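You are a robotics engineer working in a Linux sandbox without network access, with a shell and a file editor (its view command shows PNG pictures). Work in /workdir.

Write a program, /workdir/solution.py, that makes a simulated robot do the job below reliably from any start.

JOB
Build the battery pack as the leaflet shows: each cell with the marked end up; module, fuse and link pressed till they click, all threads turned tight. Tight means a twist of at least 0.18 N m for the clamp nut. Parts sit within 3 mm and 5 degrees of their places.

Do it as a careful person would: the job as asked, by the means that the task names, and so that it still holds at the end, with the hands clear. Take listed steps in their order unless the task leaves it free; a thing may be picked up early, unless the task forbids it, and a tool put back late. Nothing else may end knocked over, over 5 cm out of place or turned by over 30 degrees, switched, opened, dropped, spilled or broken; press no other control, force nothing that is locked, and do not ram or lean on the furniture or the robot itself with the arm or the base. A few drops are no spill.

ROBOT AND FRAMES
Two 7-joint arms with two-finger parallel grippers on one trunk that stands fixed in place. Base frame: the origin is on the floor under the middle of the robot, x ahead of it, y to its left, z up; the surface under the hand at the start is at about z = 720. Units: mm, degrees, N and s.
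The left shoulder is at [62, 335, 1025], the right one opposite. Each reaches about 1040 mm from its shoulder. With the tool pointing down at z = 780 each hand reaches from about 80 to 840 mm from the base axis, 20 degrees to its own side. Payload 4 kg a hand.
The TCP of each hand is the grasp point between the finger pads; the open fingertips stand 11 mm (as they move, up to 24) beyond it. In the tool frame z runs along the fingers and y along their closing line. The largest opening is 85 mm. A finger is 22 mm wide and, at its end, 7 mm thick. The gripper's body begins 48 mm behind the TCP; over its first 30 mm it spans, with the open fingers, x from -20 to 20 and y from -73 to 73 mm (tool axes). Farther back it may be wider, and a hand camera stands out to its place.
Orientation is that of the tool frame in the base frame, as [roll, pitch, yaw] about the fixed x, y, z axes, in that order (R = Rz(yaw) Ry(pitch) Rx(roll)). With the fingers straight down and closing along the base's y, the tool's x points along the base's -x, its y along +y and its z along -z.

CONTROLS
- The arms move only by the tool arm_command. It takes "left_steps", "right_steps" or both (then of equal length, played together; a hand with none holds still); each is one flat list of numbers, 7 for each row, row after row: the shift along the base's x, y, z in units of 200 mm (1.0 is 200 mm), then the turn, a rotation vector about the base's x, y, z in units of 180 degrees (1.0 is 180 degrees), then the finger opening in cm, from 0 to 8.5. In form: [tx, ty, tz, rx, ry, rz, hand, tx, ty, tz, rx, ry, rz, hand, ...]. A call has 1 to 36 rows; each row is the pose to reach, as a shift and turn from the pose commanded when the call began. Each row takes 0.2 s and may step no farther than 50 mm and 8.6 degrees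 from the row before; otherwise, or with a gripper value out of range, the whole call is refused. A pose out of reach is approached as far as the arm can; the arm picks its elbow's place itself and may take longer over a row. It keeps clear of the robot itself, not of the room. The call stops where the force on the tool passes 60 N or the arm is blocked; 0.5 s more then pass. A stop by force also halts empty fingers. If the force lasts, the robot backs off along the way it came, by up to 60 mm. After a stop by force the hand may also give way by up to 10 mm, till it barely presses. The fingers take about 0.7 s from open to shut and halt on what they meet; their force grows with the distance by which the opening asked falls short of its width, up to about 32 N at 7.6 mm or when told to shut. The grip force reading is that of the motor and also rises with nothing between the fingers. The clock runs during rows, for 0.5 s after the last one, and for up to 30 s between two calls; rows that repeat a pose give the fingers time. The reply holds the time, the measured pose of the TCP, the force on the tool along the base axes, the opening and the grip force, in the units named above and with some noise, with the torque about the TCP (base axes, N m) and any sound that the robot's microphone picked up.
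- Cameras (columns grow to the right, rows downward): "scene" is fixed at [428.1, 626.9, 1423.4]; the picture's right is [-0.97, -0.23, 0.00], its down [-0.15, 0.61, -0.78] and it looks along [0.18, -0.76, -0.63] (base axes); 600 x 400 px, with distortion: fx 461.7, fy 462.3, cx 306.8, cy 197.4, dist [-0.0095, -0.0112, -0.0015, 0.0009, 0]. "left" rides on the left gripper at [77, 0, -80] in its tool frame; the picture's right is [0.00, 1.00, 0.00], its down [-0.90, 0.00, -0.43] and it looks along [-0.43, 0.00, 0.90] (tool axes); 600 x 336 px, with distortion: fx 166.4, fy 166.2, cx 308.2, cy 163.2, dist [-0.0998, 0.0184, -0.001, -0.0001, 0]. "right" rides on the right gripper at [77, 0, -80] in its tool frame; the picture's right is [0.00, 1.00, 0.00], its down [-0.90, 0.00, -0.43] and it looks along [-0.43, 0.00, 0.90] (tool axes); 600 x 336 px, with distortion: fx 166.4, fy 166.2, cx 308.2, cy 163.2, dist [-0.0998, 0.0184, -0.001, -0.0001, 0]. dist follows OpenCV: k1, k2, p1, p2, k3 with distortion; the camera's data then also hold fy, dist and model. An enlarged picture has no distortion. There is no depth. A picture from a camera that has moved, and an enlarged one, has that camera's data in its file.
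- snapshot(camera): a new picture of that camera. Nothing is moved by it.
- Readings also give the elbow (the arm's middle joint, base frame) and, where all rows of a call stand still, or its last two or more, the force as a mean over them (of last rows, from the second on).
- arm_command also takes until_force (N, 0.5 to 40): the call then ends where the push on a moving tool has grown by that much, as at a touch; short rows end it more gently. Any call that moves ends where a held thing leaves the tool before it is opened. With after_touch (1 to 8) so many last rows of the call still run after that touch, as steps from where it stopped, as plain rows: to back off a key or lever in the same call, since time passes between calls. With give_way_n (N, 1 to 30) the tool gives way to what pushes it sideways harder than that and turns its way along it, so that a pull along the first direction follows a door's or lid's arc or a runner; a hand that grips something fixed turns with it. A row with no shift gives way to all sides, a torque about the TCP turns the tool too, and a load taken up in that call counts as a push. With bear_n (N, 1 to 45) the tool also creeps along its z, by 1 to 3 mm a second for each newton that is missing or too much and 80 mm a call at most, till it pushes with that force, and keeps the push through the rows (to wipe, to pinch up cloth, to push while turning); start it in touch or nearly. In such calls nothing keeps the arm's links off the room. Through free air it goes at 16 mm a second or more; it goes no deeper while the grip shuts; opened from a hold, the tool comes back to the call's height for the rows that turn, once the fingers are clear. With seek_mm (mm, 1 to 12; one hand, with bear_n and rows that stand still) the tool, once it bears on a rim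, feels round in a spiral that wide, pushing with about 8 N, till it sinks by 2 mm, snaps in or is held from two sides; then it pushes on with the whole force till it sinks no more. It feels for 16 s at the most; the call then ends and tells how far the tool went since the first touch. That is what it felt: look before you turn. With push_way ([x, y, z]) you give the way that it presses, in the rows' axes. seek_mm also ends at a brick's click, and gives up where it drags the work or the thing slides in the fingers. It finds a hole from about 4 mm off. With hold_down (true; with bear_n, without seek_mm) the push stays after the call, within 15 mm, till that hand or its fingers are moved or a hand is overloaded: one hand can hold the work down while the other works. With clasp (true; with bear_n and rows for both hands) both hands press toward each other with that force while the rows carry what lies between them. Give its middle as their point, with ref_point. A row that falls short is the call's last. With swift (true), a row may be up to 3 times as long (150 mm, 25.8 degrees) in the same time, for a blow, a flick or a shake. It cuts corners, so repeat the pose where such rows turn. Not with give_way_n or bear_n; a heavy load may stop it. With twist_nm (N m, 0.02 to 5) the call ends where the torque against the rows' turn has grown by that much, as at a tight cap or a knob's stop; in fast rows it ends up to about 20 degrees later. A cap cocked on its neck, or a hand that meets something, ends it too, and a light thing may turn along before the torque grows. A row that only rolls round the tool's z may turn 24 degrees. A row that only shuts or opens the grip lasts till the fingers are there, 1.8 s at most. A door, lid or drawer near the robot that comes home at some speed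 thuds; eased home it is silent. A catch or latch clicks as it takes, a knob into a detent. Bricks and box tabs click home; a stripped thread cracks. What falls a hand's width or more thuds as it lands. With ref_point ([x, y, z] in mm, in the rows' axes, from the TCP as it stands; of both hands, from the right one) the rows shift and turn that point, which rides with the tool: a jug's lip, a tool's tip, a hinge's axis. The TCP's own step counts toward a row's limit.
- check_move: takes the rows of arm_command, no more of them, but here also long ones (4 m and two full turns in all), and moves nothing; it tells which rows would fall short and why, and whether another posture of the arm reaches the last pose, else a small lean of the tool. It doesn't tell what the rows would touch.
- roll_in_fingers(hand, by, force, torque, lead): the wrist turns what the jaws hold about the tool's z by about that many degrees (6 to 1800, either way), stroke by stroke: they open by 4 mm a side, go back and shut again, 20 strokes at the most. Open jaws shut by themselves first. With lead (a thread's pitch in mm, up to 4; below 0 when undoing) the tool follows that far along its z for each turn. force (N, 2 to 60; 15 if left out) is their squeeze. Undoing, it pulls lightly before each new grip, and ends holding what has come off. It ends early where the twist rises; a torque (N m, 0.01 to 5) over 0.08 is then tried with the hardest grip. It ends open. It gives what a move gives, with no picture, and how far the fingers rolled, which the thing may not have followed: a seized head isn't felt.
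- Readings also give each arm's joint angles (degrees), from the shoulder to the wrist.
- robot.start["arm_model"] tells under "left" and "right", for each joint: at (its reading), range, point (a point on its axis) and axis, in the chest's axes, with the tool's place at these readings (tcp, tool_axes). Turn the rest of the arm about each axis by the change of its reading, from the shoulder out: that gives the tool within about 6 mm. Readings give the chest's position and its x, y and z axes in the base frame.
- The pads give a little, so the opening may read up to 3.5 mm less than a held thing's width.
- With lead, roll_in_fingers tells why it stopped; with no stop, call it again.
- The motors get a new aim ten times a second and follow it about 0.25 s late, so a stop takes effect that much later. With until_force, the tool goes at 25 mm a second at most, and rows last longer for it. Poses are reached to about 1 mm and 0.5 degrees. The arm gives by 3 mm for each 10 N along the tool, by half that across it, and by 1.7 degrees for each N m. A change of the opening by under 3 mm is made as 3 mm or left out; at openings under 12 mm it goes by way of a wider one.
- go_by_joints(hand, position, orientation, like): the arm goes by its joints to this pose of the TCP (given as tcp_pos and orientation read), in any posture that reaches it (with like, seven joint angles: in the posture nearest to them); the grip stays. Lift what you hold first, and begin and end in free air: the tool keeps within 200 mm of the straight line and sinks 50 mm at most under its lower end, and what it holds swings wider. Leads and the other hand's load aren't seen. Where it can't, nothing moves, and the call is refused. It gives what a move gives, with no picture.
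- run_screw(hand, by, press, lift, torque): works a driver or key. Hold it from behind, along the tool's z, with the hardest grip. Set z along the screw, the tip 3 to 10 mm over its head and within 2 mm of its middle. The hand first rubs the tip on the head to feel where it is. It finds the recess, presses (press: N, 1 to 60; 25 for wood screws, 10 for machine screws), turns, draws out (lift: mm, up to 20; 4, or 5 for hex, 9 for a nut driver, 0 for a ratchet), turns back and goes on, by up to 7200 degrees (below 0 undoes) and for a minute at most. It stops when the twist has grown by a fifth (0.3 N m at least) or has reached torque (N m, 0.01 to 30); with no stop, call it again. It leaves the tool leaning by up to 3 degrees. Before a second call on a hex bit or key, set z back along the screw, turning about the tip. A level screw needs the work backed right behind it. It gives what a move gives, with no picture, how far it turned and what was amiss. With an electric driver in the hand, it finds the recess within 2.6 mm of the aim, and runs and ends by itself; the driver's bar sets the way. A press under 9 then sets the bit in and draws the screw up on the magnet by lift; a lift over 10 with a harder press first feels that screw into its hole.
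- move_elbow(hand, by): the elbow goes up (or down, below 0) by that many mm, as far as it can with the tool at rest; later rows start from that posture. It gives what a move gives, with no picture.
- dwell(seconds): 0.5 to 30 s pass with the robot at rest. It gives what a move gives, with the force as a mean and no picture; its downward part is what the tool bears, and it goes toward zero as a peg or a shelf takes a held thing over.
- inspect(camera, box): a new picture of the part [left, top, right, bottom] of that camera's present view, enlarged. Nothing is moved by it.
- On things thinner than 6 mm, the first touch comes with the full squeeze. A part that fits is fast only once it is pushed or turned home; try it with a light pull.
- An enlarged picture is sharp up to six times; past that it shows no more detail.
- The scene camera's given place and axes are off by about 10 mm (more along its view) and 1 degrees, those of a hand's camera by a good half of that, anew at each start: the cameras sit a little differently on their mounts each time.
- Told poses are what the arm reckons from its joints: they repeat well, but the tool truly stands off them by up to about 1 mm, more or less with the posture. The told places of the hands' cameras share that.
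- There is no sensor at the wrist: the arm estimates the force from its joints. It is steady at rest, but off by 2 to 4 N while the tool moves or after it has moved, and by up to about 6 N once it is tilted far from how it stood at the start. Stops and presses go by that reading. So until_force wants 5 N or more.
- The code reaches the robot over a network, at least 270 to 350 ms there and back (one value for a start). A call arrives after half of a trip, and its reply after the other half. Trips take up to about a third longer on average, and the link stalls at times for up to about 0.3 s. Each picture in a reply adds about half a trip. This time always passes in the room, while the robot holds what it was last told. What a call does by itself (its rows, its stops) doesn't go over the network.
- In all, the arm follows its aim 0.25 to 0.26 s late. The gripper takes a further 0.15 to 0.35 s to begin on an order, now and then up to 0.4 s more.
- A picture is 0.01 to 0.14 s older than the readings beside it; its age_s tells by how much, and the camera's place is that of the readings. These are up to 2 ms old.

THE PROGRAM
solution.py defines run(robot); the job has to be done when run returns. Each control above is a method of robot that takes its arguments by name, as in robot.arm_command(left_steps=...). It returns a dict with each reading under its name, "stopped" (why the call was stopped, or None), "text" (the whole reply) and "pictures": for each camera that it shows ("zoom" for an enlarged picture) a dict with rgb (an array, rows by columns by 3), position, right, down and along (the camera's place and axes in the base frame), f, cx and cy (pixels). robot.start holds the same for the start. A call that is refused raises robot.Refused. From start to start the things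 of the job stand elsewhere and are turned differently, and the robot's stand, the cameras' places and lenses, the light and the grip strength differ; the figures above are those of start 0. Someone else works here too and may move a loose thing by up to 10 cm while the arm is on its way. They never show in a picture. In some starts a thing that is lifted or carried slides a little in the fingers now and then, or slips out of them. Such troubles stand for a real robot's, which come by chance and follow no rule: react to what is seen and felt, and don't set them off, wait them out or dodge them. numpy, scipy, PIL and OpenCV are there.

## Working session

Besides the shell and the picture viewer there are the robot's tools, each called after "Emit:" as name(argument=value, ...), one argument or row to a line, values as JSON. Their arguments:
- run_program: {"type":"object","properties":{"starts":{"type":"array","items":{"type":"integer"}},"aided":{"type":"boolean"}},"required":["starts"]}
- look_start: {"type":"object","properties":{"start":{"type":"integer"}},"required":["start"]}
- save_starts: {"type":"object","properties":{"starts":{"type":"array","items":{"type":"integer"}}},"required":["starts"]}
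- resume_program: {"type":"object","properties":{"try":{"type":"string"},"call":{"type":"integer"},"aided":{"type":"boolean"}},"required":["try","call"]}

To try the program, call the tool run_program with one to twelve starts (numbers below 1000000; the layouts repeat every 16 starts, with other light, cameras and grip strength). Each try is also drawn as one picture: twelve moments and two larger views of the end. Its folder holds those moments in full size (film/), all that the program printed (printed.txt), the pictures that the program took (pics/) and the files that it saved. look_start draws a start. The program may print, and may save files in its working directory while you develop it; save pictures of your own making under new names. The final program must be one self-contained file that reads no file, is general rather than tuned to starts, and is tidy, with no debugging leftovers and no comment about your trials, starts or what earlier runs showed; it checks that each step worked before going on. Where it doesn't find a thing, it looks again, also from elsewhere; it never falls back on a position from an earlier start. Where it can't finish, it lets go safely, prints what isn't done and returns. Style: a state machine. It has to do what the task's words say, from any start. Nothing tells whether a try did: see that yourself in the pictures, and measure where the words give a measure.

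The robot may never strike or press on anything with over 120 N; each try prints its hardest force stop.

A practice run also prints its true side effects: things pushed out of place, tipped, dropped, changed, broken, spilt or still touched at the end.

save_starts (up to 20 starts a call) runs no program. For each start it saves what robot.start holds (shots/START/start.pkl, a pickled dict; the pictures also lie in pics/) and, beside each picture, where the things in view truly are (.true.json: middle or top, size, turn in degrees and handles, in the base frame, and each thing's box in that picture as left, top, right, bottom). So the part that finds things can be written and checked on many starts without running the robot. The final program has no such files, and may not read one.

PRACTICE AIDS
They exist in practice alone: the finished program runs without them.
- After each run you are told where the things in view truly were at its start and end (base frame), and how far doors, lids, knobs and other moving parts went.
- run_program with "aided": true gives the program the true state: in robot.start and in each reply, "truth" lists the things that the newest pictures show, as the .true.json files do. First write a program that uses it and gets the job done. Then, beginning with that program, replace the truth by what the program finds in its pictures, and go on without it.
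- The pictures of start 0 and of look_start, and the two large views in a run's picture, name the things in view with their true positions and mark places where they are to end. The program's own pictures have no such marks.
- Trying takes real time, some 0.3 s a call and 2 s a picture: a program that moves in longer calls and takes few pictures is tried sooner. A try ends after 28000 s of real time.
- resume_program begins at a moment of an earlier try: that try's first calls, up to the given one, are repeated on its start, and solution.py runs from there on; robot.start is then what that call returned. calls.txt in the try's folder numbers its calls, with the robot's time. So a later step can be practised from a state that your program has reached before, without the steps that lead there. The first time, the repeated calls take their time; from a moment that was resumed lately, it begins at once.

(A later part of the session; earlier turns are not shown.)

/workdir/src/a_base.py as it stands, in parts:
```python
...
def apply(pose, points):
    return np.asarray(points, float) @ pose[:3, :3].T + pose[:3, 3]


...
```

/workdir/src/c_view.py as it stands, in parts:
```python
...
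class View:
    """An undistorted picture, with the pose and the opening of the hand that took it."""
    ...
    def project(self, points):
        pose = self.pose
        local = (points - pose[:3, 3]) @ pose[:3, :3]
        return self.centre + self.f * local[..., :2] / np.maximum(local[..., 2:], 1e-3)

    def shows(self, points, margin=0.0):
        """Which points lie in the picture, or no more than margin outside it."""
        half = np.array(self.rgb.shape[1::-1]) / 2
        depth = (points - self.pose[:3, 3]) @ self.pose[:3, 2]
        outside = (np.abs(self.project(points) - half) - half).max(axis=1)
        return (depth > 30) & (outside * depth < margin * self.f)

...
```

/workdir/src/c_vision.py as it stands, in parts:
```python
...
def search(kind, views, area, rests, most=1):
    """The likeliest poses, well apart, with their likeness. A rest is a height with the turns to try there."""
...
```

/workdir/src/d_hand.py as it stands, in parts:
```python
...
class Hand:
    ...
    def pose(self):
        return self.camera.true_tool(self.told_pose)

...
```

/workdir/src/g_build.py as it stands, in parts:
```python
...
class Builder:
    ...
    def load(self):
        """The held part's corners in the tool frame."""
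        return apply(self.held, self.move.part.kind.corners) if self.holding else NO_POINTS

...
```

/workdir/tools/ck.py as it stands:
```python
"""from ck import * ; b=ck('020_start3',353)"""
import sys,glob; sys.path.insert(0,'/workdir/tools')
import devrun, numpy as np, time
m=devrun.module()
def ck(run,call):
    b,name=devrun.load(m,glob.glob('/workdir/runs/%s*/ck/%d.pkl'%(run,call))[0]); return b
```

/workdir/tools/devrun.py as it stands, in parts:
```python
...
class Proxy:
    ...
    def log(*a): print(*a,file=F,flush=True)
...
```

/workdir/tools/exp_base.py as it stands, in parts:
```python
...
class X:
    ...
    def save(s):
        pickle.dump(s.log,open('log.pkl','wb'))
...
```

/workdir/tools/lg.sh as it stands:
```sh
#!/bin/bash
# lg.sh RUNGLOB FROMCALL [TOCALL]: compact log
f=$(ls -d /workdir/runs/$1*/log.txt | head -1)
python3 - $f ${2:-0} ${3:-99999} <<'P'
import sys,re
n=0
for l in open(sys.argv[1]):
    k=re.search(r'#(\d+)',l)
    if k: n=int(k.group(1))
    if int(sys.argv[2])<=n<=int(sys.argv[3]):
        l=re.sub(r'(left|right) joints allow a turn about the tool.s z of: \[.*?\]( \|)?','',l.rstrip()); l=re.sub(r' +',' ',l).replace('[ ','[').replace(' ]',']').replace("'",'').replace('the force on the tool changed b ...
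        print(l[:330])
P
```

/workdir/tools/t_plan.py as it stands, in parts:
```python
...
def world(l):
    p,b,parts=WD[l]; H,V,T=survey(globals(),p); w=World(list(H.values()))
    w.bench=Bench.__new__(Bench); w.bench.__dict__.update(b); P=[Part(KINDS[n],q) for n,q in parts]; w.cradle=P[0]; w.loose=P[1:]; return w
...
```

Emit:
run_program(
  starts=[449,450,451,452,453,455,457,459,460,461,462,463],
  aided=true,
)

```text
start 449: the program ran to its end; ended at 1585 s after 634 calls; force stops 0; side effects: none; picture: runs/042_start449/film.png
truly, at the start (base frame, mm): pack cradle middle [697.0, -71.0, 765.0], turned -88.0 degrees; pack cell middle [526.0, 252.0, 752.0], turned 63.0 degrees; pack cell middle [719.0, 263.0, 752.0], turned 41.0 degrees; pack cell middle [494.0, 183.0, 752.0], turned 112.0 degrees; pack cell middle [665.0, 223.0, 758.0], turned -90.0 degrees; pack cell middle [538.0, 159.0, 752.0], turned 21.0 degrees; pack cell middle [665.0, 177.0, 758.0], turned -90.0 degrees; pack cell middle [542.0, -205.0, 752.0], turned -18.0 degrees; pack cell middle [715.0, 158.0, 752.0], turned 10.0 degrees; cell clamp middle [585.0, -50.0, 726.0], turned -90.0 degrees; contact strip middle [542.0, 14.0, 738.0], turned 105.0 degrees; clamp nut middle [722.0, -289.0, 727.0], turned 66.0 degrees; clamp nut middle [496.0, -230.0, 727.0], turned -17.0 degrees; guard module middle [587.0, -384.0, 729.0], turned 176.0 degrees; pack fuse middle [598.0, -206.0, 724.0], turned -23.0 degrees; arming link middle [491.0, -164.0, 726.0], turned 31.0 degrees
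truly, at the end (base frame, mm): pack cradle middle [674.0, -50.0, 765.0], turned -89.0 degrees; pack cell middle [694.0, -13.0, 764.0], turned 135.0 degrees; pack cell middle [695.0, -86.0, 764.0], turned 32.0 degrees; pack cell middle [696.0, -109.0, 764.0], turned 143.0 degrees; pack cell middle [694.0, 11.0, 764.0], turned -121.0 degrees; pack cell middle [695.0, -62.0, 764.0], turned -36.0 degrees; pack cell middle [694.0, -37.0, 764.0], turned 139.0 degrees; pack cell middle [693.0, 35.0, 764.0], turned -85.0 degrees; pack cell middle [696.0, -133.0, 764.0], turned 156.0 degrees; cell clamp middle [694.0, -50.0, 793.0], turned -89.0 degrees; contact strip middle [694.0, -49.0, 805.0], turned 91.0 degrees; clamp nut middle [693.0, 58.0, 810.0], turned 101.0 degrees; clamp nut middle [696.0, -156.0, 810.0], turned -111.0 degrees; guard module middle [646.0, 10.0, 742.0], turned -89.0 degrees; pack fuse middle [648.0, -62.0, 749.0], turned 91.0 degrees; arming link middle [649.0, -125.0, 750.0], turned 91.0 degrees
The battery pack is built.

start 450: the program ran to its end; ended at 1682 s after 656 calls; force stops 0; side effects: none; picture: runs/042_start450/film.png
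truly, at the start (base frame, mm): pack cradle middle [740.0, 0.0, 765.0], turned -90.0 degrees; pack cell middle [635.0, 364.0, 752.0], turned 20.0 degrees; pack cell middle [775.0, 344.0, 752.0], turned 59.0 degrees; pack cell middle [561.0, 203.0, 752.0], turned 141.0 degrees; pack cell middle [715.0, 273.0, 758.0], turned -90.0 degrees; pack cell middle [603.0, 262.0, 752.0], turned -129.0 degrees; pack cell middle [715.0, 227.0, 758.0], turned -90.0 degrees; pack cell middle [568.0, 160.0, 752.0], turned 141.0 degrees; pack cell middle [773.0, 165.0, 752.0], turned -95.0 degrees; cell clamp middle [650.0, -5.0, 726.0], turned -95.0 degrees; contact strip middle [547.0, 7.0, 738.0], turned -86.0 degrees; clamp nut middle [626.0, -210.0, 727.0], turned -107.0 degrees; clamp nut middle [533.0, -215.0, 727.0], turned 153.0 degrees; guard module middle [628.0, -338.0, 729.0], turned -96.0 degrees; pack fuse middle [702.0, -377.0, 724.0], turned -12.0 degrees; arming link middle [765.0, -219.0, 726.0], turned 128.0 degrees
truly, at the end (base frame, mm): pack cradle middle [675.0, 5.0, 765.0], turned -91.0 degrees; pack cell middle [695.0, -8.0, 764.0], turned 83.0 degrees; pack cell middle [694.0, -32.0, 764.0], turned 0.0 degrees; pack cell middle [697.0, 89.0, 764.0], turned 143.0 degrees; pack cell middle [696.0, 64.0, 764.0], turned 136.0 degrees; pack cell middle [694.0, -56.0, 764.0], turned -69.0 degrees; pack cell middle [695.0, 17.0, 764.0], turned -120.0 degrees; pack cell middle [696.0, 40.0, 764.0], turned -158.0 degrees; pack cell middle [693.0, -80.0, 764.0], turned -176.0 degrees; cell clamp middle [695.0, 4.0, 793.0], turned -91.0 degrees; contact strip middle [695.0, 4.0, 805.0], turned -91.0 degrees; clamp nut middle [693.0, -102.0, 810.0], turned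 -73.0 degrees; clamp nut middle [697.0, 112.0, 810.0], turned -39.0 degrees; guard module middle [649.0, 65.0, 742.0], turned -91.0 degrees; pack fuse middle [648.0, -7.0, 749.0], turned 89.0 degrees; arming link middle [646.0, -69.0, 750.0], turned 88.0 degrees
The battery pack is built.

start 451: the program ran to its end; ended at 1817 s after 718 calls; force stops 0; side effects: none; picture: runs/042_start451/film.png
truly, at the start (base frame, mm): pack cradle middle [667.0, -119.0, 765.0], turned -94.0 degrees; pack cell middle [515.0, 191.0, 752.0], turned 98.0 degrees; pack cell middle [720.0, 233.0, 752.0], turned 165.0 degrees; pack cell middle [615.0, 173.0, 758.0], turned -90.0 degrees; pack cell middle [665.0, 173.0, 758.0], turned -90.0 degrees; pack cell middle [560.0, 204.0, 752.0], turned -67.0 degrees; pack cell middle [665.0, 127.0, 758.0], turned -90.0 degrees; pack cell middle [599.0, 39.0, 752.0], turned 169.0 degrees; pack cell middle [729.0, 66.0, 752.0], turned -22.0 degrees; cell clamp middle [585.0, -100.0, 726.0], turned -90.0 degrees; contact strip middle [514.0, -54.0, 738.0], turned 77.0 degrees; clamp nut middle [538.0, -366.0, 727.0], turned 120.0 degrees; clamp nut middle [732.0, -376.0, 727.0], turned 13.0 degrees; guard module middle [517.0, -296.0, 729.0], turned -166.0 degrees; pack fuse middle [580.0, -299.0, 724.0], turned 38.0 degrees; arming link middle [715.0, -488.0, 726.0], turned 43.0 degrees
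truly, at the end (base frame, mm): pack cradle middle [623.0, -103.0, 765.0], turned -98.0 degrees; pack cell middle [648.0, -70.0, 764.0], turned 176.0 degrees; pack cell middle [637.0, -141.0, 764.0], turned -7.0 degrees; pack cell middle [634.0, -165.0, 764.0], turned -161.0 degrees; pack cell middle [644.0, -94.0, 764.0], turned -25.0 degrees; pack cell middle [630.0, -189.0, 764.0], turned 156.0 degrees; pack cell middle [651.0, -46.0, 764.0], turned -53.0 degrees; pack cell middle [655.0, -22.0, 764.0], turned 177.0 degrees; pack cell middle [641.0, -117.0, 764.0], turned -53.0 degrees; cell clamp middle [642.0, -105.0, 793.0], turned -98.0 degrees; contact strip middle [642.0, -105.0, 805.0], turned -98.0 degrees; clamp nut middle [627.0, -211.0, 810.0], turned 154.0 degrees; clamp nut middle [658.0, 0.0, 810.0], turned 169.0 degrees; guard module middle [604.0, -40.0, 742.0], turned -98.0 degrees; pack fuse middle [594.0, -111.0, 749.0], turned 82.0 degrees; arming link middle [585.0, -173.0, 750.0], turned 82.0 degrees
Setback in hand_over: the left arm was held up: stopped in row 15 (left hand): the held thing left the tool; the commanded pose is now the measured one
Setback in work_in: the contact strip stopped 3.9 mm over its seat
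The battery pack is built.

start 452: the program ran to its end; ended at 1662 s after 875 calls; force stops 0; side effects: none; picture: runs/042_start452/film.png
truly, at the start (base frame, mm): pack cradle middle [745.0, -1.0, 765.0], turned -91.0 degrees; pack cell middle [540.0, 303.0, 752.0], turned 74.0 degrees; pack cell middle [771.0, 337.0, 752.0], turned -174.0 degrees; pack cell middle [585.0, 274.0, 752.0], turned -71.0 degrees; pack cell middle [710.0, 276.0, 758.0], turned -89.0 degrees; pack cell middle [549.0, 175.0, 752.0], turned 116.0 degrees; pack cell middle [711.0, 230.0, 758.0], turned -89.0 degrees; pack cell middle [608.0, 182.0, 752.0], turned 132.0 degrees; pack cell middle [774.0, 187.0, 752.0], turned -109.0 degrees; cell clamp middle [638.0, -4.0, 726.0], turned -89.0 degrees; contact strip middle [579.0, -6.0, 738.0], turned -111.0 degrees; clamp nut middle [592.0, -296.0, 727.0], turned 87.0 degrees; clamp nut middle [608.0, -234.0, 727.0], turned 50.0 degrees; guard module middle [735.0, -429.0, 729.0], turned -82.0 degrees; pack fuse middle [551.0, -205.0, 724.0], turned 128.0 degrees; arming link middle [701.0, -427.0, 726.0], turned 91.0 degrees
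truly, at the end (base frame, mm): pack cradle middle [745.0, -7.0, 765.0], turned -92.0 degrees; pack cell middle [767.0, 77.0, 764.0], turned -80.0 degrees; pack cell middle [764.0, -19.0, 764.0], turned 85.0 degrees; pack cell middle [766.0, 29.0, 764.0], turned 2.0 degrees; pack cell middle [766.0, 53.0, 764.0], turned 135.0 degrees; pack cell middle [763.0, -43.0, 764.0], turned 160.0 degrees; pack cell middle [765.0, 5.0, 764.0], turned -121.0 degrees; pack cell middle [623.0, 193.0, 743.0], turned 119.0 degrees; pack cell middle [763.0, -67.0, 764.0], turned -161.0 degrees; cell clamp middle [638.0, -4.0, 726.0], turned -89.0 degrees; contact strip middle [579.0, -6.0, 738.0], turned -111.0 degrees; clamp nut middle [592.0, -296.0, 727.0], turned 87.0 degrees; clamp nut middle [608.0, -234.0, 727.0], turned 50.0 degrees; guard module middle [735.0, -429.0, 729.0], turned -82.0 degrees; pack fuse middle [551.0, -205.0, 724.0], turned 128.0 degrees; arming link middle [701.0, -427.0, 726.0], turned 91.0 degrees
Setback in fetch: the right arm was held up: stopped in row 6 (right hand): the held thing left the tool; the commanded pose is now the measured one
Setback in work_in: the cell 1 (plus up) stopped 23.3 mm over its seat
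Setback in insert: the cell 5 (plus up) met something over its seat
Setback in work_in: the cell 2 (minus up) stopped -7.2 mm over its seat
Setback in check_seat: the cell 8 (minus up) is not in its seat
Setback in check_seat: the cell 8 (minus up) is not in its seat
Setback in check_seat: the cell 8 (minus up) is not in its seat
Setback in check_seat: the cell 8 (minus up) is not in its seat
Setback in check_seat: the cell 8 (minus up) is not in its seat
Setback in check_seat: the cell 8 (minus up) is not in its seat
Setback in check_seat: the cell 8 (minus up) is not in its seat
Not done: cell 8 (minus up), clamp, contact strip, right nut, left nut, guard module, fuse, link

start 453: the program ran to its end; ended at 1747 s after 671 calls; force stops 0; side effects: none; picture: runs/042_start453/film.png
truly, at the start (base frame, mm): pack cradle middle [730.0, -120.0, 765.0], turned -91.0 degrees; pack cell middle [610.0, 246.0, 752.0], turned -156.0 degrees; pack cell middle [772.0, 192.0, 752.0], turned -142.0 degrees; pack cell middle [542.0, 169.0, 752.0], turned 173.0 degrees; pack cell middle [715.0, 173.0, 758.0], turned -90.0 degrees; pack cell middle [597.0, 120.0, 752.0], turned -107.0 degrees; pack cell middle [715.0, 127.0, 758.0], turned -90.0 degrees; pack cell middle [554.0, 113.0, 752.0], turned 100.0 degrees; pack cell middle [776.0, 41.0, 752.0], turned 161.0 degrees; cell clamp middle [635.0, -100.0, 726.0], turned -90.0 degrees; contact strip middle [594.0, -105.0, 738.0], turned 79.0 degrees; clamp nut middle [666.0, -375.0, 727.0], turned -127.0 degrees; clamp nut middle [511.0, -99.0, 727.0], turned -130.0 degrees; guard module middle [539.0, -393.0, 729.0], turned -80.0 degrees; pack fuse middle [596.0, -314.0, 724.0], turned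 71.0 degrees; arming link middle [633.0, -261.0, 726.0], turned 109.0 degrees
truly, at the end (base frame, mm): pack cradle middle [653.0, -71.0, 765.0], turned -94.0 degrees; pack cell middle [670.0, -108.0, 764.0], turned 140.0 degrees; pack cell middle [666.0, -156.0, 764.0], turned -31.0 degrees; pack cell middle [668.0, -132.0, 764.0], turned 107.0 degrees; pack cell middle [674.0, -60.0, 764.0], turned -62.0 degrees; pack cell middle [676.0, -36.0, 764.0], turned -139.0 degrees; pack cell middle [678.0, -13.0, 764.0], turned -61.0 degrees; pack cell middle [679.0, 11.0, 764.0], turned 84.0 degrees; pack cell middle [672.0, -84.0, 764.0], turned 157.0 degrees; cell clamp middle [672.0, -73.0, 793.0], turned -94.0 degrees; contact strip middle [673.0, -73.0, 805.0], turned -95.0 degrees; clamp nut middle [681.0, 35.0, 810.0], turned 111.0 degrees; clamp nut middle [665.0, -179.0, 810.0], turned 17.0 degrees; guard module middle [631.0, -9.0, 742.0], turned -95.0 degrees; pack fuse middle [625.0, -81.0, 749.0], turned 86.0 degrees; arming link middle [620.0, -143.0, 750.0], turned 86.0 degrees
The battery pack is built.

start 455: the program ran to its end; ended at 1765 s after 941 calls; force stops 0; side effects: none; picture: runs/042_start455/film.png
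truly, at the start (base frame, mm): pack cradle middle [744.0, -9.0, 765.0], turned -94.0 degrees; pack cell middle [596.0, 329.0, 752.0], turned 41.0 degrees; pack cell middle [770.0, 339.0, 752.0], turned -51.0 degrees; pack cell middle [563.0, 245.0, 752.0], turned -36.0 degrees; pack cell middle [714.0, 275.0, 758.0], turned -87.0 degrees; pack cell middle [666.0, 226.0, 758.0], turned -87.0 degrees; pack cell middle [716.0, 229.0, 758.0], turned -87.0 degrees; pack cell middle [604.0, 199.0, 752.0], turned 72.0 degrees; pack cell middle [779.0, 168.0, 752.0], turned 29.0 degrees; cell clamp middle [659.0, -32.0, 726.0], turned -90.0 degrees; contact strip middle [570.0, 32.0, 739.0], turned -73.0 degrees; clamp nut middle [646.0, -351.0, 727.0], turned 134.0 degrees; clamp nut middle [623.0, -259.0, 727.0], turned 149.0 degrees; guard module middle [622.0, -197.0, 729.0], turned 3.0 degrees; pack fuse middle [553.0, -219.0, 724.0], turned -42.0 degrees; arming link middle [597.0, -120.0, 726.0], turned 55.0 degrees
truly, at the end (base frame, mm): pack cradle middle [746.0, -12.0, 765.0], turned -94.0 degrees; pack cell middle [765.0, -25.0, 764.0], turned -38.0 degrees; pack cell middle [767.0, -1.0, 764.0], turned 139.0 degrees; pack cell middle [762.0, -73.0, 764.0], turned -102.0 degrees; pack cell middle [713.0, 297.0, 753.0], turned -174.0 degrees; pack cell middle [769.0, 23.0, 764.0], turned -120.0 degrees; pack cell middle [771.0, 47.0, 764.0], turned -111.0 degrees; pack cell middle [772.0, 71.0, 764.0], turned 128.0 degrees; pack cell middle [764.0, -49.0, 764.0], turned 12.0 degrees; cell clamp middle [659.0, -32.0, 726.0], turned -90.0 degrees; contact strip middle [570.0, 32.0, 739.0], turned -73.0 degrees; clamp nut middle [646.0, -351.0, 727.0],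 turned 134.0 degrees; clamp nut middle [623.0, -259.0, 727.0], turned 149.0 degrees; guard module middle [622.0, -197.0, 729.0], turned 3.0 degrees; pack fuse middle [553.0, -219.0, 724.0], turned -42.0 degrees; arming link middle [597.0, -120.0, 726.0], turned 55.0 degrees
Setback in fetch: the left arm was held up: stopped in row 4 (left hand): the held thing left the tool; the commanded pose is now the measured one
Setback in fetch: the left arm was held up: stopped in row 5 (left hand): the held thing left the tool; the commanded pose is now the measured one
Setback in check_seat: the cell 8 (minus up) is not in its seat
Setback in check_seat: the cell 8 (minus up) is not in its seat
Setback in check_seat: the cell 8 (minus up) is not in its seat
Setback in check_seat: the cell 8 (minus up) is not in its seat
Setback in check_seat: the cell 8 (minus up) is not in its seat
Setback in check_seat: the cell 8 (minus up) is not in its seat
Setback in check_seat: the cell 8 (minus up) is not in its seat
Not done: cell 8 (minus up), clamp, contact strip, right nut, left nut, guard module, fuse, link

start 457: the program ran to its end; ended at 1746 s after 670 calls; force stops 0; side effects: none; picture: runs/042_start457/film.png
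truly, at the start (base frame, mm): pack cradle middle [690.0, -19.0, 765.0], turned -95.0 degrees; pack cell middle [506.0, 336.0, 752.0], turned -53.0 degrees; pack cell middle [704.0, 365.0, 752.0], turned 160.0 degrees; pack cell middle [491.0, 243.0, 752.0], turned -175.0 degrees; pack cell middle [665.0, 273.0, 758.0], turned -90.0 degrees; pack cell middle [615.0, 227.0, 758.0], turned -90.0 degrees; pack cell middle [665.0, 227.0, 758.0], turned -90.0 degrees; pack cell middle [530.0, 180.0, 752.0], turned 128.0 degrees; pack cell middle [675.0, 143.0, 752.0], turned 54.0 degrees; cell clamp middle [597.0, 15.0, 726.0], turned -92.0 degrees; contact strip middle [501.0, -39.0, 737.0], turned -82.0 degrees; clamp nut middle [614.0, -183.0, 727.0], turned 79.0 degrees; clamp nut middle [544.0, -283.0, 727.0], turned -96.0 degrees; guard module middle [708.0, -376.0, 729.0], turned -153.0 degrees; pack fuse middle [600.0, -257.0, 724.0], turned 46.0 degrees; arming link middle [725.0, -188.0, 726.0], turned 154.0 degrees
truly, at the end (base frame, mm): pack cradle middle [666.0, -7.0, 765.0], turned -98.0 degrees; pack cell middle [690.0, 26.0, 764.0], turned 166.0 degrees; pack cell middle [674.0, -93.0, 764.0], turned 180.0 degrees; pack cell middle [684.0, -22.0, 764.0], turned 43.0 degrees; pack cell middle [693.0, 50.0, 764.0], turned 126.0 degrees; pack cell middle [680.0, -45.0, 764.0], turned 70.0 degrees; pack cell middle [687.0, 2.0, 764.0], turned 129.0 degrees; pack cell middle [677.0, -69.0, 764.0], turned -135.0 degrees; pack cell middle [696.0, 74.0, 764.0], turned 48.0 degrees; cell clamp middle [685.0, -10.0, 793.0], turned -98.0 degrees; contact strip middle [685.0, -10.0, 805.0], turned -98.0 degrees; clamp nut middle [671.0, -116.0, 810.0],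 turned 35.0 degrees; clamp nut middle [699.0, 96.0, 810.0], turned -27.0 degrees; guard module middle [647.0, 56.0, 742.0], turned -98.0 degrees; pack fuse middle [637.0, -16.0, 749.0], turned 82.0 degrees; arming link middle [629.0, -78.0, 750.0], turned 82.0 degrees
The battery pack is built.

start 459: the program ran to its end; ended at 1533 s after 837 calls; force stops 0; side effects: bp cell0 on the floor; picture: runs/042_start459/film.png
truly, at the start (base frame, mm): pack cradle middle [684.0, -115.0, 765.0], turned -91.0 degrees; pack cell middle [492.0, 239.0, 752.0], turned 3.0 degrees; pack cell middle [714.0, 145.0, 752.0], turned 162.0 degrees; pack cell middle [503.0, 158.0, 752.0], turned -17.0 degrees; pack cell middle [665.0, 173.0, 758.0], turned -90.0 degrees; pack cell middle [541.0, 129.0, 752.0], turned 161.0 degrees; pack cell middle [665.0, 127.0, 758.0], turned -90.0 degrees; pack cell middle [585.0, 18.0, 752.0], turned -48.0 degrees; pack cell middle [710.0, 49.0, 752.0], turned -95.0 degrees; cell clamp middle [593.0, -156.0, 726.0], turned -82.0 degrees; contact strip middle [544.0, -134.0, 734.0], turned -86.0 degrees; clamp nut middle [494.0, -429.0, 727.0], turned -172.0 degrees; clamp nut middle [514.0, 29.0, 727.0], turned -13.0 degrees; guard module middle [478.0, -268.0, 729.0], turned -78.0 degrees; pack fuse middle [585.0, -385.0, 724.0], turned 52.0 degrees; arming link middle [595.0, -448.0, 726.0], turned -29.0 degrees
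truly, at the end (base frame, mm): pack cradle middle [685.0, -116.0, 765.0], turned -91.0 degrees; pack cell middle [312.0, -2.0, 9.0], turned -13.0 degrees; pack cell middle [705.0, -153.0, 764.0], turned 24.0 degrees; pack cell middle [704.0, -177.0, 764.0], turned -108.0 degrees; pack cell middle [706.0, -105.0, 764.0], turned -37.0 degrees; pack cell middle [706.0, -81.0, 764.0], turned 115.0 degrees; pack cell middle [706.0, -57.0, 764.0], turned -56.0 degrees; pack cell middle [707.0, -32.0, 764.0], turned -49.0 degrees; pack cell middle [705.0, -128.0, 764.0], turned -127.0 degrees; cell clamp middle [593.0, -156.0, 726.0], turned -82.0 degrees; contact strip middle [544.0, -134.0, 734.0], turned -86.0 degrees; clamp nut middle [494.0, -429.0, 727.0], turned -172.0 degrees; clamp nut middle [514.0, 29.0, 727.0], turned -13.0 degrees; guard module middle [478.0, -268.0, 729.0], turned -78.0 degrees; pack fuse middle [585.0, -385.0, 724.0], turned 52.0 degrees; arming link middle [595.0, -448.0, 726.0], turned -29.0 degrees
Setback in hand_over: the left arm was held up: stopped in row 6 (left hand): the held thing left the tool; the commanded pose is now the measured one
Setback in check_seat: the cell 8 (minus up) is not in its seat
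Setback in check_seat: the cell 8 (minus up) is not in its seat
Setback in check_seat: the cell 8 (minus up) is not in its seat
Setback in check_seat: the cell 8 (minus up) is not in its seat
Setback in check_seat: the cell 8 (minus up) is not in its seat
Setback in check_seat: the cell 8 (minus up) is not in its seat
Setback in check_seat: the cell 8 (minus up) is not in its seat
Not done: cell 8 (minus up), clamp, contact strip, right nut, left nut, guard module, fuse, link

start 460: the program ran to its end; ended at 2267 s after 1083 calls; force stops 0; side effects: none; picture: runs/042_start460/film.png
truly, at the start (base frame, mm): pack cradle middle [726.0, -61.0, 765.0], turned -89.0 degrees; pack cell middle [552.0, 284.0, 752.0], turned 100.0 degrees; pack cell middle [593.0, 262.0, 752.0], turned -165.0 degrees; pack cell middle [596.0, 221.0, 752.0], turned 178.0 degrees; pack cell middle [715.0, 223.0, 758.0], turned -90.0 degrees; pack cell middle [620.0, 156.0, 752.0], turned 27.0 degrees; pack cell middle [715.0, 177.0, 758.0], turned -90.0 degrees; pack cell middle [591.0, 107.0, 752.0], turned 10.0 degrees; pack cell middle [773.0, 91.0, 752.0], turned -121.0 degrees; cell clamp middle [642.0, -78.0, 726.0], turned -92.0 degrees; contact strip middle [574.0, -57.0, 738.0], turned -100.0 degrees; clamp nut middle [595.0, -362.0, 727.0], turned 153.0 degrees; clamp nut middle [586.0, -298.0, 727.0], turned 37.0 degrees; guard module middle [669.0, -312.0, 729.0], turned 9.0 degrees; pack fuse middle [748.0, -462.0, 724.0], turned -29.0 degrees; arming link middle [717.0, -401.0, 726.0], turned 136.0 degrees
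truly, at the end (base frame, mm): pack cradle middle [670.0, -32.0, 765.0], turned -91.0 degrees; pack cell middle [690.0, 4.0, 764.0], turned -168.0 degrees; pack cell middle [690.0, -44.0, 764.0], turned -151.0 degrees; pack cell middle [689.0, -92.0, 764.0], turned -121.0 degrees; pack cell middle [690.0, 28.0, 764.0], turned -121.0 degrees; pack cell middle [690.0, -68.0, 764.0], turned -43.0 degrees; pack cell middle [690.0, -20.0, 764.0], turned -62.0 degrees; pack cell middle [691.0, 52.0, 764.0], turned 86.0 degrees; pack cell middle [689.0, -116.0, 764.0], turned -133.0 degrees; cell clamp middle [690.0, -32.0, 793.0], turned -91.0 degrees; contact strip middle [691.0, -32.0, 805.0], turned -91.0 degrees; clamp nut middle [691.0, 75.0, 810.0], turned -173.0 degrees; clamp nut middle [689.0, -139.0, 810.0], turned 152.0 degrees; guard module middle [644.0, 28.0, 742.0], turned -91.0 degrees; pack fuse middle [643.0, -44.0, 749.0], turned 89.0 degrees; arming link middle [717.0, -401.0, 726.0], turned 136.0 degrees
Setback in choose: no way was found to hold the link
Setback in choose: no way was found to hold the link
Setback in choose: no way was found to hold the link
Setback in choose: no way was found to hold the link
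Setback in choose: no way was found to hold the link
Setback in choose: no way was found to hold the link
Setback in choose: no way was found to hold the link
Not done: link

start 461: the program ran to its end; ended at 1769 s after 740 calls; force stops 0; side effects: none; picture: runs/042_start461/film.png
truly, at the start (base frame, mm): pack cradle middle [742.0, 93.0, 765.0], turned -90.0 degrees; pack cell middle [659.0, 439.0, 758.0], turned -89.0 degrees; pack cell middle [782.0, 401.0, 752.0], turned 174.0 degrees; pack cell middle [660.0, 393.0, 758.0], turned -89.0 degrees; pack cell middle [710.0, 394.0, 758.0], turned -89.0 degrees; pack cell middle [661.0, 347.0, 758.0], turned -89.0 degrees; pack cell middle [711.0, 348.0, 758.0], turned -89.0 degrees; pack cell middle [667.0, 239.0, 752.0], turned 62.0 degrees; pack cell middle [777.0, 315.0, 752.0], turned 16.0 degrees; cell clamp middle [612.0, 101.0, 726.0], turned -95.0 degrees; contact strip middle [573.0, 352.0, 728.0], turned 72.0 degrees; clamp nut middle [565.0, -216.0, 727.0], turned -169.0 degrees; clamp nut middle [625.0, -108.0, 727.0], turned 26.0 degrees; guard module middle [567.0, 24.0, 729.0], turned 32.0 degrees; pack fuse middle [757.0, -320.0, 724.0], turned -57.0 degrees; arming link middle [639.0, -202.0, 726.0], turned -153.0 degrees
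truly, at the end (base frame, mm): pack cradle middle [656.0, 69.0, 765.0], turned -88.0 degrees; pack cell middle [675.0, 105.0, 764.0], turned -159.0 degrees; pack cell middle [678.0, -15.0, 764.0], turned -128.0 degrees; pack cell middle [674.0, 153.0, 764.0], turned 18.0 degrees; pack cell middle [676.0, 81.0, 764.0], turned 154.0 degrees; pack cell middle [676.0, 57.0, 764.0], turned -54.0 degrees; pack cell middle [674.0, 129.0, 764.0], turned 153.0 degrees; pack cell middle [678.0, 9.0, 764.0], turned 96.0 degrees; pack cell middle [677.0, 33.0, 764.0], turned 94.0 degrees; cell clamp middle [676.0, 69.0, 793.0], turned -88.0 degrees; contact strip middle [676.0, 69.0, 805.0], turned -88.0 degrees; clamp nut middle [673.0, 176.0, 810.0], turned 7.0 degrees; clamp nut middle [679.0, -38.0, 810.0], turned -11.0 degrees; guard module middle [627.0, 128.0, 742.0], turned -88.0 degrees; pack fuse middle [629.0, 56.0, 749.0], turned 92.0 degrees; arming link middle [631.0, -7.0, 750.0], turned 91.0 degrees
Setback in fetch: the nut is not where it was
The battery pack is built.

start 462: the program ran to its end; ended at 1681 s after 644 calls; force stops 0; side effects: none; picture: runs/042_start462/film.png
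truly, at the start (base frame, mm): pack cradle middle [690.0, 0.0, 765.0], turned -90.0 degrees; pack cell middle [489.0, 292.0, 752.0], turned 118.0 degrees; pack cell middle [713.0, 323.0, 752.0], turned -15.0 degrees; pack cell middle [497.0, 250.0, 752.0], turned -68.0 degrees; pack cell middle [665.0, 273.0, 758.0], turned -90.0 degrees; pack cell middle [510.0, 202.0, 752.0], turned -23.0 degrees; pack cell middle [665.0, 227.0, 758.0], turned -90.0 degrees; pack cell middle [527.0, 155.0, 752.0], turned -132.0 degrees; pack cell middle [717.0, 183.0, 752.0], turned 36.0 degrees; cell clamp middle [597.0, 19.0, 726.0], turned -94.0 degrees; contact strip middle [504.0, -16.0, 738.0], turned -89.0 degrees; clamp nut middle [738.0, -162.0, 727.0], turned 2.0 degrees; clamp nut middle [700.0, -406.0, 727.0], turned 102.0 degrees; guard module middle [601.0, -265.0, 729.0], turned -34.0 degrees; pack fuse middle [723.0, -259.0, 724.0], turned -101.0 degrees; arming link middle [518.0, -172.0, 726.0], turned -44.0 degrees
truly, at the end (base frame, mm): pack cradle middle [694.0, 5.0, 765.0], turned -91.0 degrees; pack cell middle [714.0, -8.0, 764.0], turned -162.0 degrees; pack cell middle [713.0, -32.0, 764.0], turned 89.0 degrees; pack cell middle [713.0, -56.0, 764.0], turned 18.0 degrees; pack cell middle [716.0, 64.0, 764.0], turned 121.0 degrees; pack cell middle [715.0, 40.0, 764.0], turned -165.0 degrees; pack cell middle [715.0, 16.0, 764.0], turned -131.0 degrees; pack cell middle [716.0, 88.0, 764.0], turned 7.0 degrees; pack cell middle [712.0, -80.0, 764.0], turned 157.0 degrees; cell clamp middle [714.0, 4.0, 793.0], turned -91.0 degrees; contact strip middle [714.0, 4.0, 805.0], turned -91.0 degrees; clamp nut middle [717.0, 111.0, 810.0], turned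 -135.0 degrees; clamp nut middle [712.0, -103.0, 810.0], turned -40.0 degrees; guard module middle [668.0, 65.0, 743.0], turned -91.0 degrees; pack fuse middle [667.0, -7.0, 749.0], turned 89.0 degrees; arming link middle [666.0, -70.0, 750.0], turned 89.0 degrees
The battery pack is built.

start 463: the program ran to its end; ended at 1653 s after 635 calls; force stops 0; side effects: none; picture: runs/042_start463/film.png
truly, at the start (base frame, mm): pack cradle middle [744.0, -9.0, 765.0], turned -90.0 degrees; pack cell middle [542.0, 183.0, 752.0], turned -97.0 degrees; pack cell middle [775.0, 255.0, 752.0], turned 140.0 degrees; pack cell middle [659.0, 295.0, 758.0], turned -94.0 degrees; pack cell middle [709.0, 292.0, 758.0], turned -94.0 degrees; pack cell middle [538.0, 272.0, 752.0], turned -139.0 degrees; pack cell middle [706.0, 246.0, 758.0], turned -94.0 degrees; pack cell middle [596.0, 239.0, 752.0], turned -137.0 degrees; pack cell middle [697.0, 149.0, 752.0], turned 131.0 degrees; cell clamp middle [635.0, 0.0, 726.0], turned -90.0 degrees; contact strip middle [603.0, -76.0, 736.0], turned 112.0 degrees; clamp nut middle [604.0, -253.0, 727.0], turned -99.0 degrees; clamp nut middle [518.0, -108.0, 727.0], turned 8.0 degrees; guard module middle [680.0, -365.0, 729.0], turned 68.0 degrees; pack fuse middle [741.0, -380.0, 724.0], turned -163.0 degrees; arming link middle [622.0, -341.0, 726.0], turned -28.0 degrees
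truly, at the end (base frame, mm): pack cradle middle [680.0, 3.0, 765.0], turned -90.0 degrees; pack cell middle [700.0, -57.0, 764.0], turned -173.0 degrees; pack cell middle [700.0, -81.0, 764.0], turned -19.0 degrees; pack cell middle [700.0, -33.0, 764.0], turned 98.0 degrees; pack cell middle [700.0, 15.0, 764.0], turned -124.0 degrees; pack cell middle [700.0, 39.0, 764.0], turned -34.0 degrees; pack cell middle [700.0, 63.0, 764.0], turned -123.0 degrees; pack cell middle [700.0, -9.0, 764.0], turned -60.0 degrees; pack cell middle [700.0, 87.0, 764.0], turned 133.0 degrees; cell clamp middle [700.0, 3.0, 793.0], turned -90.0 degrees; contact strip middle [699.0, 3.0, 805.0], turned 90.0 degrees; clamp nut middle [700.0, -104.0, 810.0], turned 128.0 degrees; clamp nut middle [700.0, 110.0, 810.0], turned 121.0 degrees; guard module middle [653.0, 63.0, 742.0], turned -90.0 degrees; pack fuse middle [653.0, -10.0, 750.0], turned 90.0 degrees; arming link middle [653.0, -72.0, 750.0], turned 90.0 degrees
The battery pack is built.
```

```bash
cd /workdir; for d in runs/04[012]_start* runs/03[89]_start*; do grep -H -B1 "left the tool" $d/log.txt | grep -v PRINT | grep "left the tool" | sed 's/.*start\([0-9]*\).log.txt/\1/; s/  */ /g; s/the held thing.*| heard/HEARD/; s/the held thing left the tool; the commanded pose is now the measured one//' | cut -c1-200; done; echo; for s in 451 452 455 459; do echo == $s; grep -h -B8 -A1 "the held thing left" runs/042_start$s/log.txt | grep "FETCH\|tq\|HAND_\|INSERT" | cut -c1-200; done
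```

```text
437: #265 t480 l p[768.2 194.2 842.1] w0.0 F[ 1 -1 0] e[-0.1 -0.3 -4. ] stopped in row 6 (left hand): 
440: #96 t169 r p[601. 108. 832.3] w0.0 F[0 1 0] e[ -0.4 0.1 -14.9] stopped in row 5 (right hand): 
440: #403 t782 r p[635.5 -56.3 816.1] w0.0 F[-2 -1 1] e[-39.4 98.7 -44. ] S[-120.9 9.5 0. ]0.1deg,y4.4 stopped in row 1 (right hand): 
451: #234 t432 l p[546. 156.3 900.6] w0.0 F[-1 1 -1] e[29. 80.9 -7.3] heard: thud | stopped in row 15 (left hand): 
452: #96 t160 r p[547.5 167.8 845.4] w0.0 F[ 0 -1 0] e[-0.7 0.2 -0.6] stopped in row 6 (right hand): 
455: #185 t342 l p[709.6 268.5 839.2] w0.0 F[-1 1 -2] e[ 0.7 -0.4 -22.1] stopped in row 4 (left hand): 
455: #271 t503 l p[710.6 266.5 849.6] w0.0 F[-1 2 -3] e[ -0. 0.1 -12. ] stopped in row 5 (left hand): 
459: #226 t400 l p[491.7 214.9 905.8] w0.0 F[ 1 -1 1] e[ -6.5 180.9 -27.1] heard: thud | stopped in row 6 (left hand): 
405: #337 t613 r p[712.5 168.9 851.3] w0.0 F[-2 0 0] e[ 0.2 0.3 -1. ] stopped in row 6 (right hand): 

== 451
HAND_OVER #232 t428
    tq [-0.23, -0.07, 0.0] [('cradle', [669, -117, 765], -94.0), ('cell', [505, 237, 729], 90)]
== 452
FETCH #89 t115 cell>cell 1 (plus up) [549.28 174.13 752.6 ] r+45/89:0.3 r+45/74:1.0
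    tq [0.17, 0.02, -0.09] [('cradle', [745, -1, 765], -91.0), ('cell', [593, 152, 729], 90), ('cell', [623, 193, 743], 61)]
== 455
FETCH #178 t327 cell>cell 2 (minus up) [713.94 272.68 758.63] l+30/44:0.0 l+30/-78:2.7
    tq [0.0, -0.22, -0.09] [('cradle', [745, -12, 765], -94.0), ('strip', [570, 32, 739], 14)]
FETCH #262 t453 cell>cell 2 (minus up) [714.27 272.29 758.71] l-30/-135:0.0 l-30/101:2.7
    tq [-0.13, -0.34, -0.11] [('cradle', [745, -12, 765], -94.0), ('cell', [713, 297, 753], 90), ('strip', [570, 32, 739], 14)]
== 459
HAND_OVER #224 t398
    tq [0.29, -0.13, -0.04] [('cradle', [685, -116, 765], -91.0), ('cell', [320, 32, 38], 18)]
```

View /workdir/runs/042_start452/film.png

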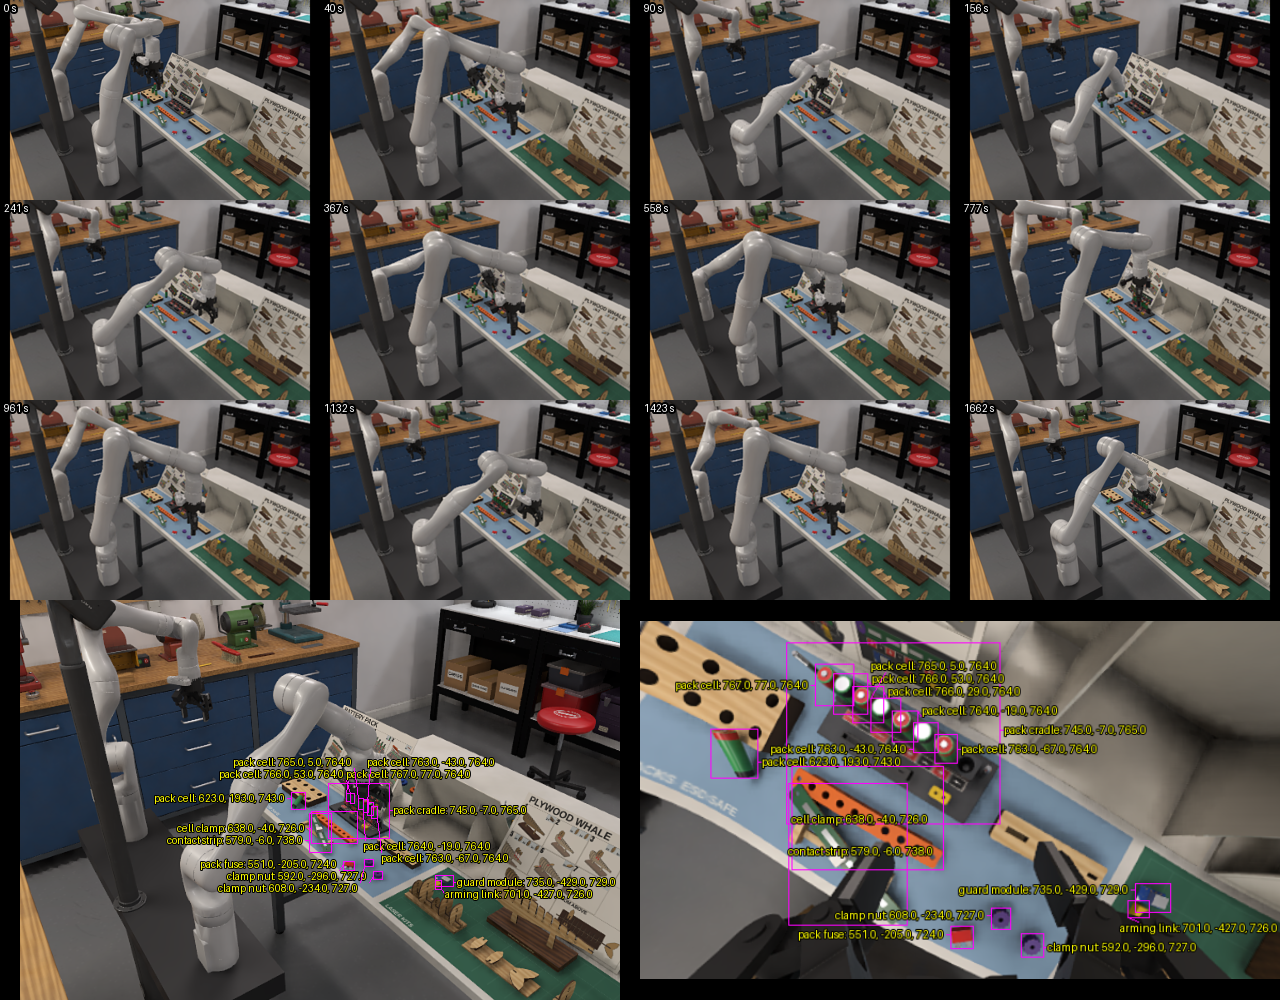

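```bash
cd /workdir; cat > tools/sv.py <<'P'
"""survey(RUN, nth) -> (builder after it, views); reconstructs the wide views of a survey from pics"""
import re,json,os
from ck import *
from PIL import Image
def survey(run,nth=-1):
    d=glob.glob('/workdir/runs/%s*'%run)[0]; L=open(d+'/log.txt').read().split('\n')
    marks=[(l.split()[0],int(re.search(r'#(\d+)',l)[1])) for l in L if re.match(r'[A-Z_]+ #',l)]
    spans=[(a[1],b[1]) for a,b in zip(marks,marks[1:]) if a[0]=='SURVEY' and b[0]=='CHOOSE']; lo,hi=spans[nth]
    hand={int(x[1]):x[2] for x in (re.match(r'  #(\d+) t\d+ ([lr])',l) for l in L) if x}
    calls=[int(l.split()[0]) for l in open(d+'/calls.txt') if l.split()[-1]=='inspect']
    pics=sorted(glob.glob(d+'/pics/*_zoom.json'),key=lambda f:int(os.path.basename(f).split('_')[0]))
    b=devrun.load(m,d+'/ck/%d.pkl'%hi)[0]; views=[]
    for c,f in zip(calls,pics):
        if lo<c<=hi:
            p=json.load(open(f))
            if p['f']>230: continue
            p['rgb']=np.array(Image.open(f[:-4]+'png').convert('RGB')); h=hand[max(k for k in hand if k<c)]
            views.append(m.View(p,b.hands[h=='r'].camera,85))
    return b,views
def crops(views,point,size=55,out='/tmp/fit.png',parts=(),most=12):
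    import cv2
    T=[]
    for v in sorted(views,key=lambda v:np.linalg.norm(v.pose[:3,3]-point)):
        if v.shows(np.array([point],float))[0] and len(T)<most:
            c=v.project(np.array(point,float)); s=size*v.f/((point-v.pose[:3,3])@v.pose[:3,2]); k=110/s
            im=cv2.warpAffine(v.rgb,np.array([[k,0,110-k*c[0]],[0,k,110-k*c[1]]]),(220,220),flags=cv2.INTER_CUBIC)
            for p in parts:
                for so in p.kind.solids[:3]:
                    cv2.polylines(im,[cv2.convexHull(((v.project(m.apply(p.pose,so.corners))-c)*k+110).astype(np.int32))],True,(255,0,255),1)
            T.append(im)
    T+=[np.zeros((220,220,3),np.uint8)]*(-len(T)%6)
    return np.vstack([np.hstack(T[i:i+6]) for i in range(0,len(T),6)])
P
cat > /tmp/a.py <<'P'
from sv import *
R=[]
for run,pt in (('042_start452',(623,193,743)),('042_start455',(713,297,753)),('041_start437',(803,237,729))):
    b,V=survey(run); print(run,len(V),[(p.kind.name,p.pose[:3,3].round()) for p in b.world.loose if p.kind is m.CELL], b.world.bench.pose[:2,3], b.world.bench.half)
    R.append(crops(V,np.array(pt,float),most=6))
Image.fromarray(np.vstack(R)).save('/tmp/fit.png')
P
tools/py /tmp/a.py; tools/lg.sh 042_start460 560 700 | grep -v "^ #" | cut -c1-200 | head -20
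```

```text
042_start452 20 [] [660.   0.] [138. 358.]
042_start455 20 [] [658.  -2.] [140. 360.]
041_start437 20 [('cell', array([802., 239., 729.]))] [658. -98.] [140. 360.]
RELEASE #561 t1496
 fit 564_o34 stands_at guard module step [-0.18 0.6 0.28 0.19 -0.25 0.19] [0.95] err [-1.6 0.32 0.01] tilt 1.3/1
CHOOSE #564 t1501
FETCH #564 t1501 fuse>fuse [744.39 -466.9 724.5] r-45/-119:0.2 r-45/0:3.2
 fit 567_p23 confirm fuse step [-0.28 -0.5 0. -0. 0. -0.44] [0.97 1.] err [-1.16 -0.57 0.5] tilt 90.0/90
INSERT #571 t1516
 label (14, array([-0.23, 0.15, -0.33, 0.03]))
 fit 576_o35 check_hold fuse step [1.45 -0. 1.28 0. 0.01 -0.] [1.] err [-0.31 -0.19 0.31] tilt 0.1/0
WORK_IN #581 t1536
PRESS #585 t1551
 tq [-0.02, 0.03, 0.06] [(cradle, [670, -32, 765], -91.0), (clamp, [690, -32, 793], 0), (strip, [691, -32, 805], 0), (nut, [691, 75, 810], 0), (nut, [689, -139, 810], 0), (module, [644, 28, 742], 1), 
RELEASE #589 t1560
 fit 592_o36 stands_at fuse step [-1.39 0.35 0.34 -0.3 -0.02 -0.02] [0.81] err [-1.25 0.05 -0.28] tilt 0.3/0
CHOOSE #592 t1564
PRINT Setback in choose: no way was found to hold the link
 truth [(cradle, [670, -32, 765], 0), (cell, [690, 4, 764], 0), (cell, [690, -44, 764], 0), (cell, [689, -92, 764], 0), (cell, [690, 28, 764], 180), (cell, [690, -68, 764], 180), (cell, [690, -20, 764
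RECOVER #592 t1564
UNFOLD #599 t1574
SURVEY #601 t1583
 label (16, array([-0.92, -0.51, 0.44, 0.15]))
```

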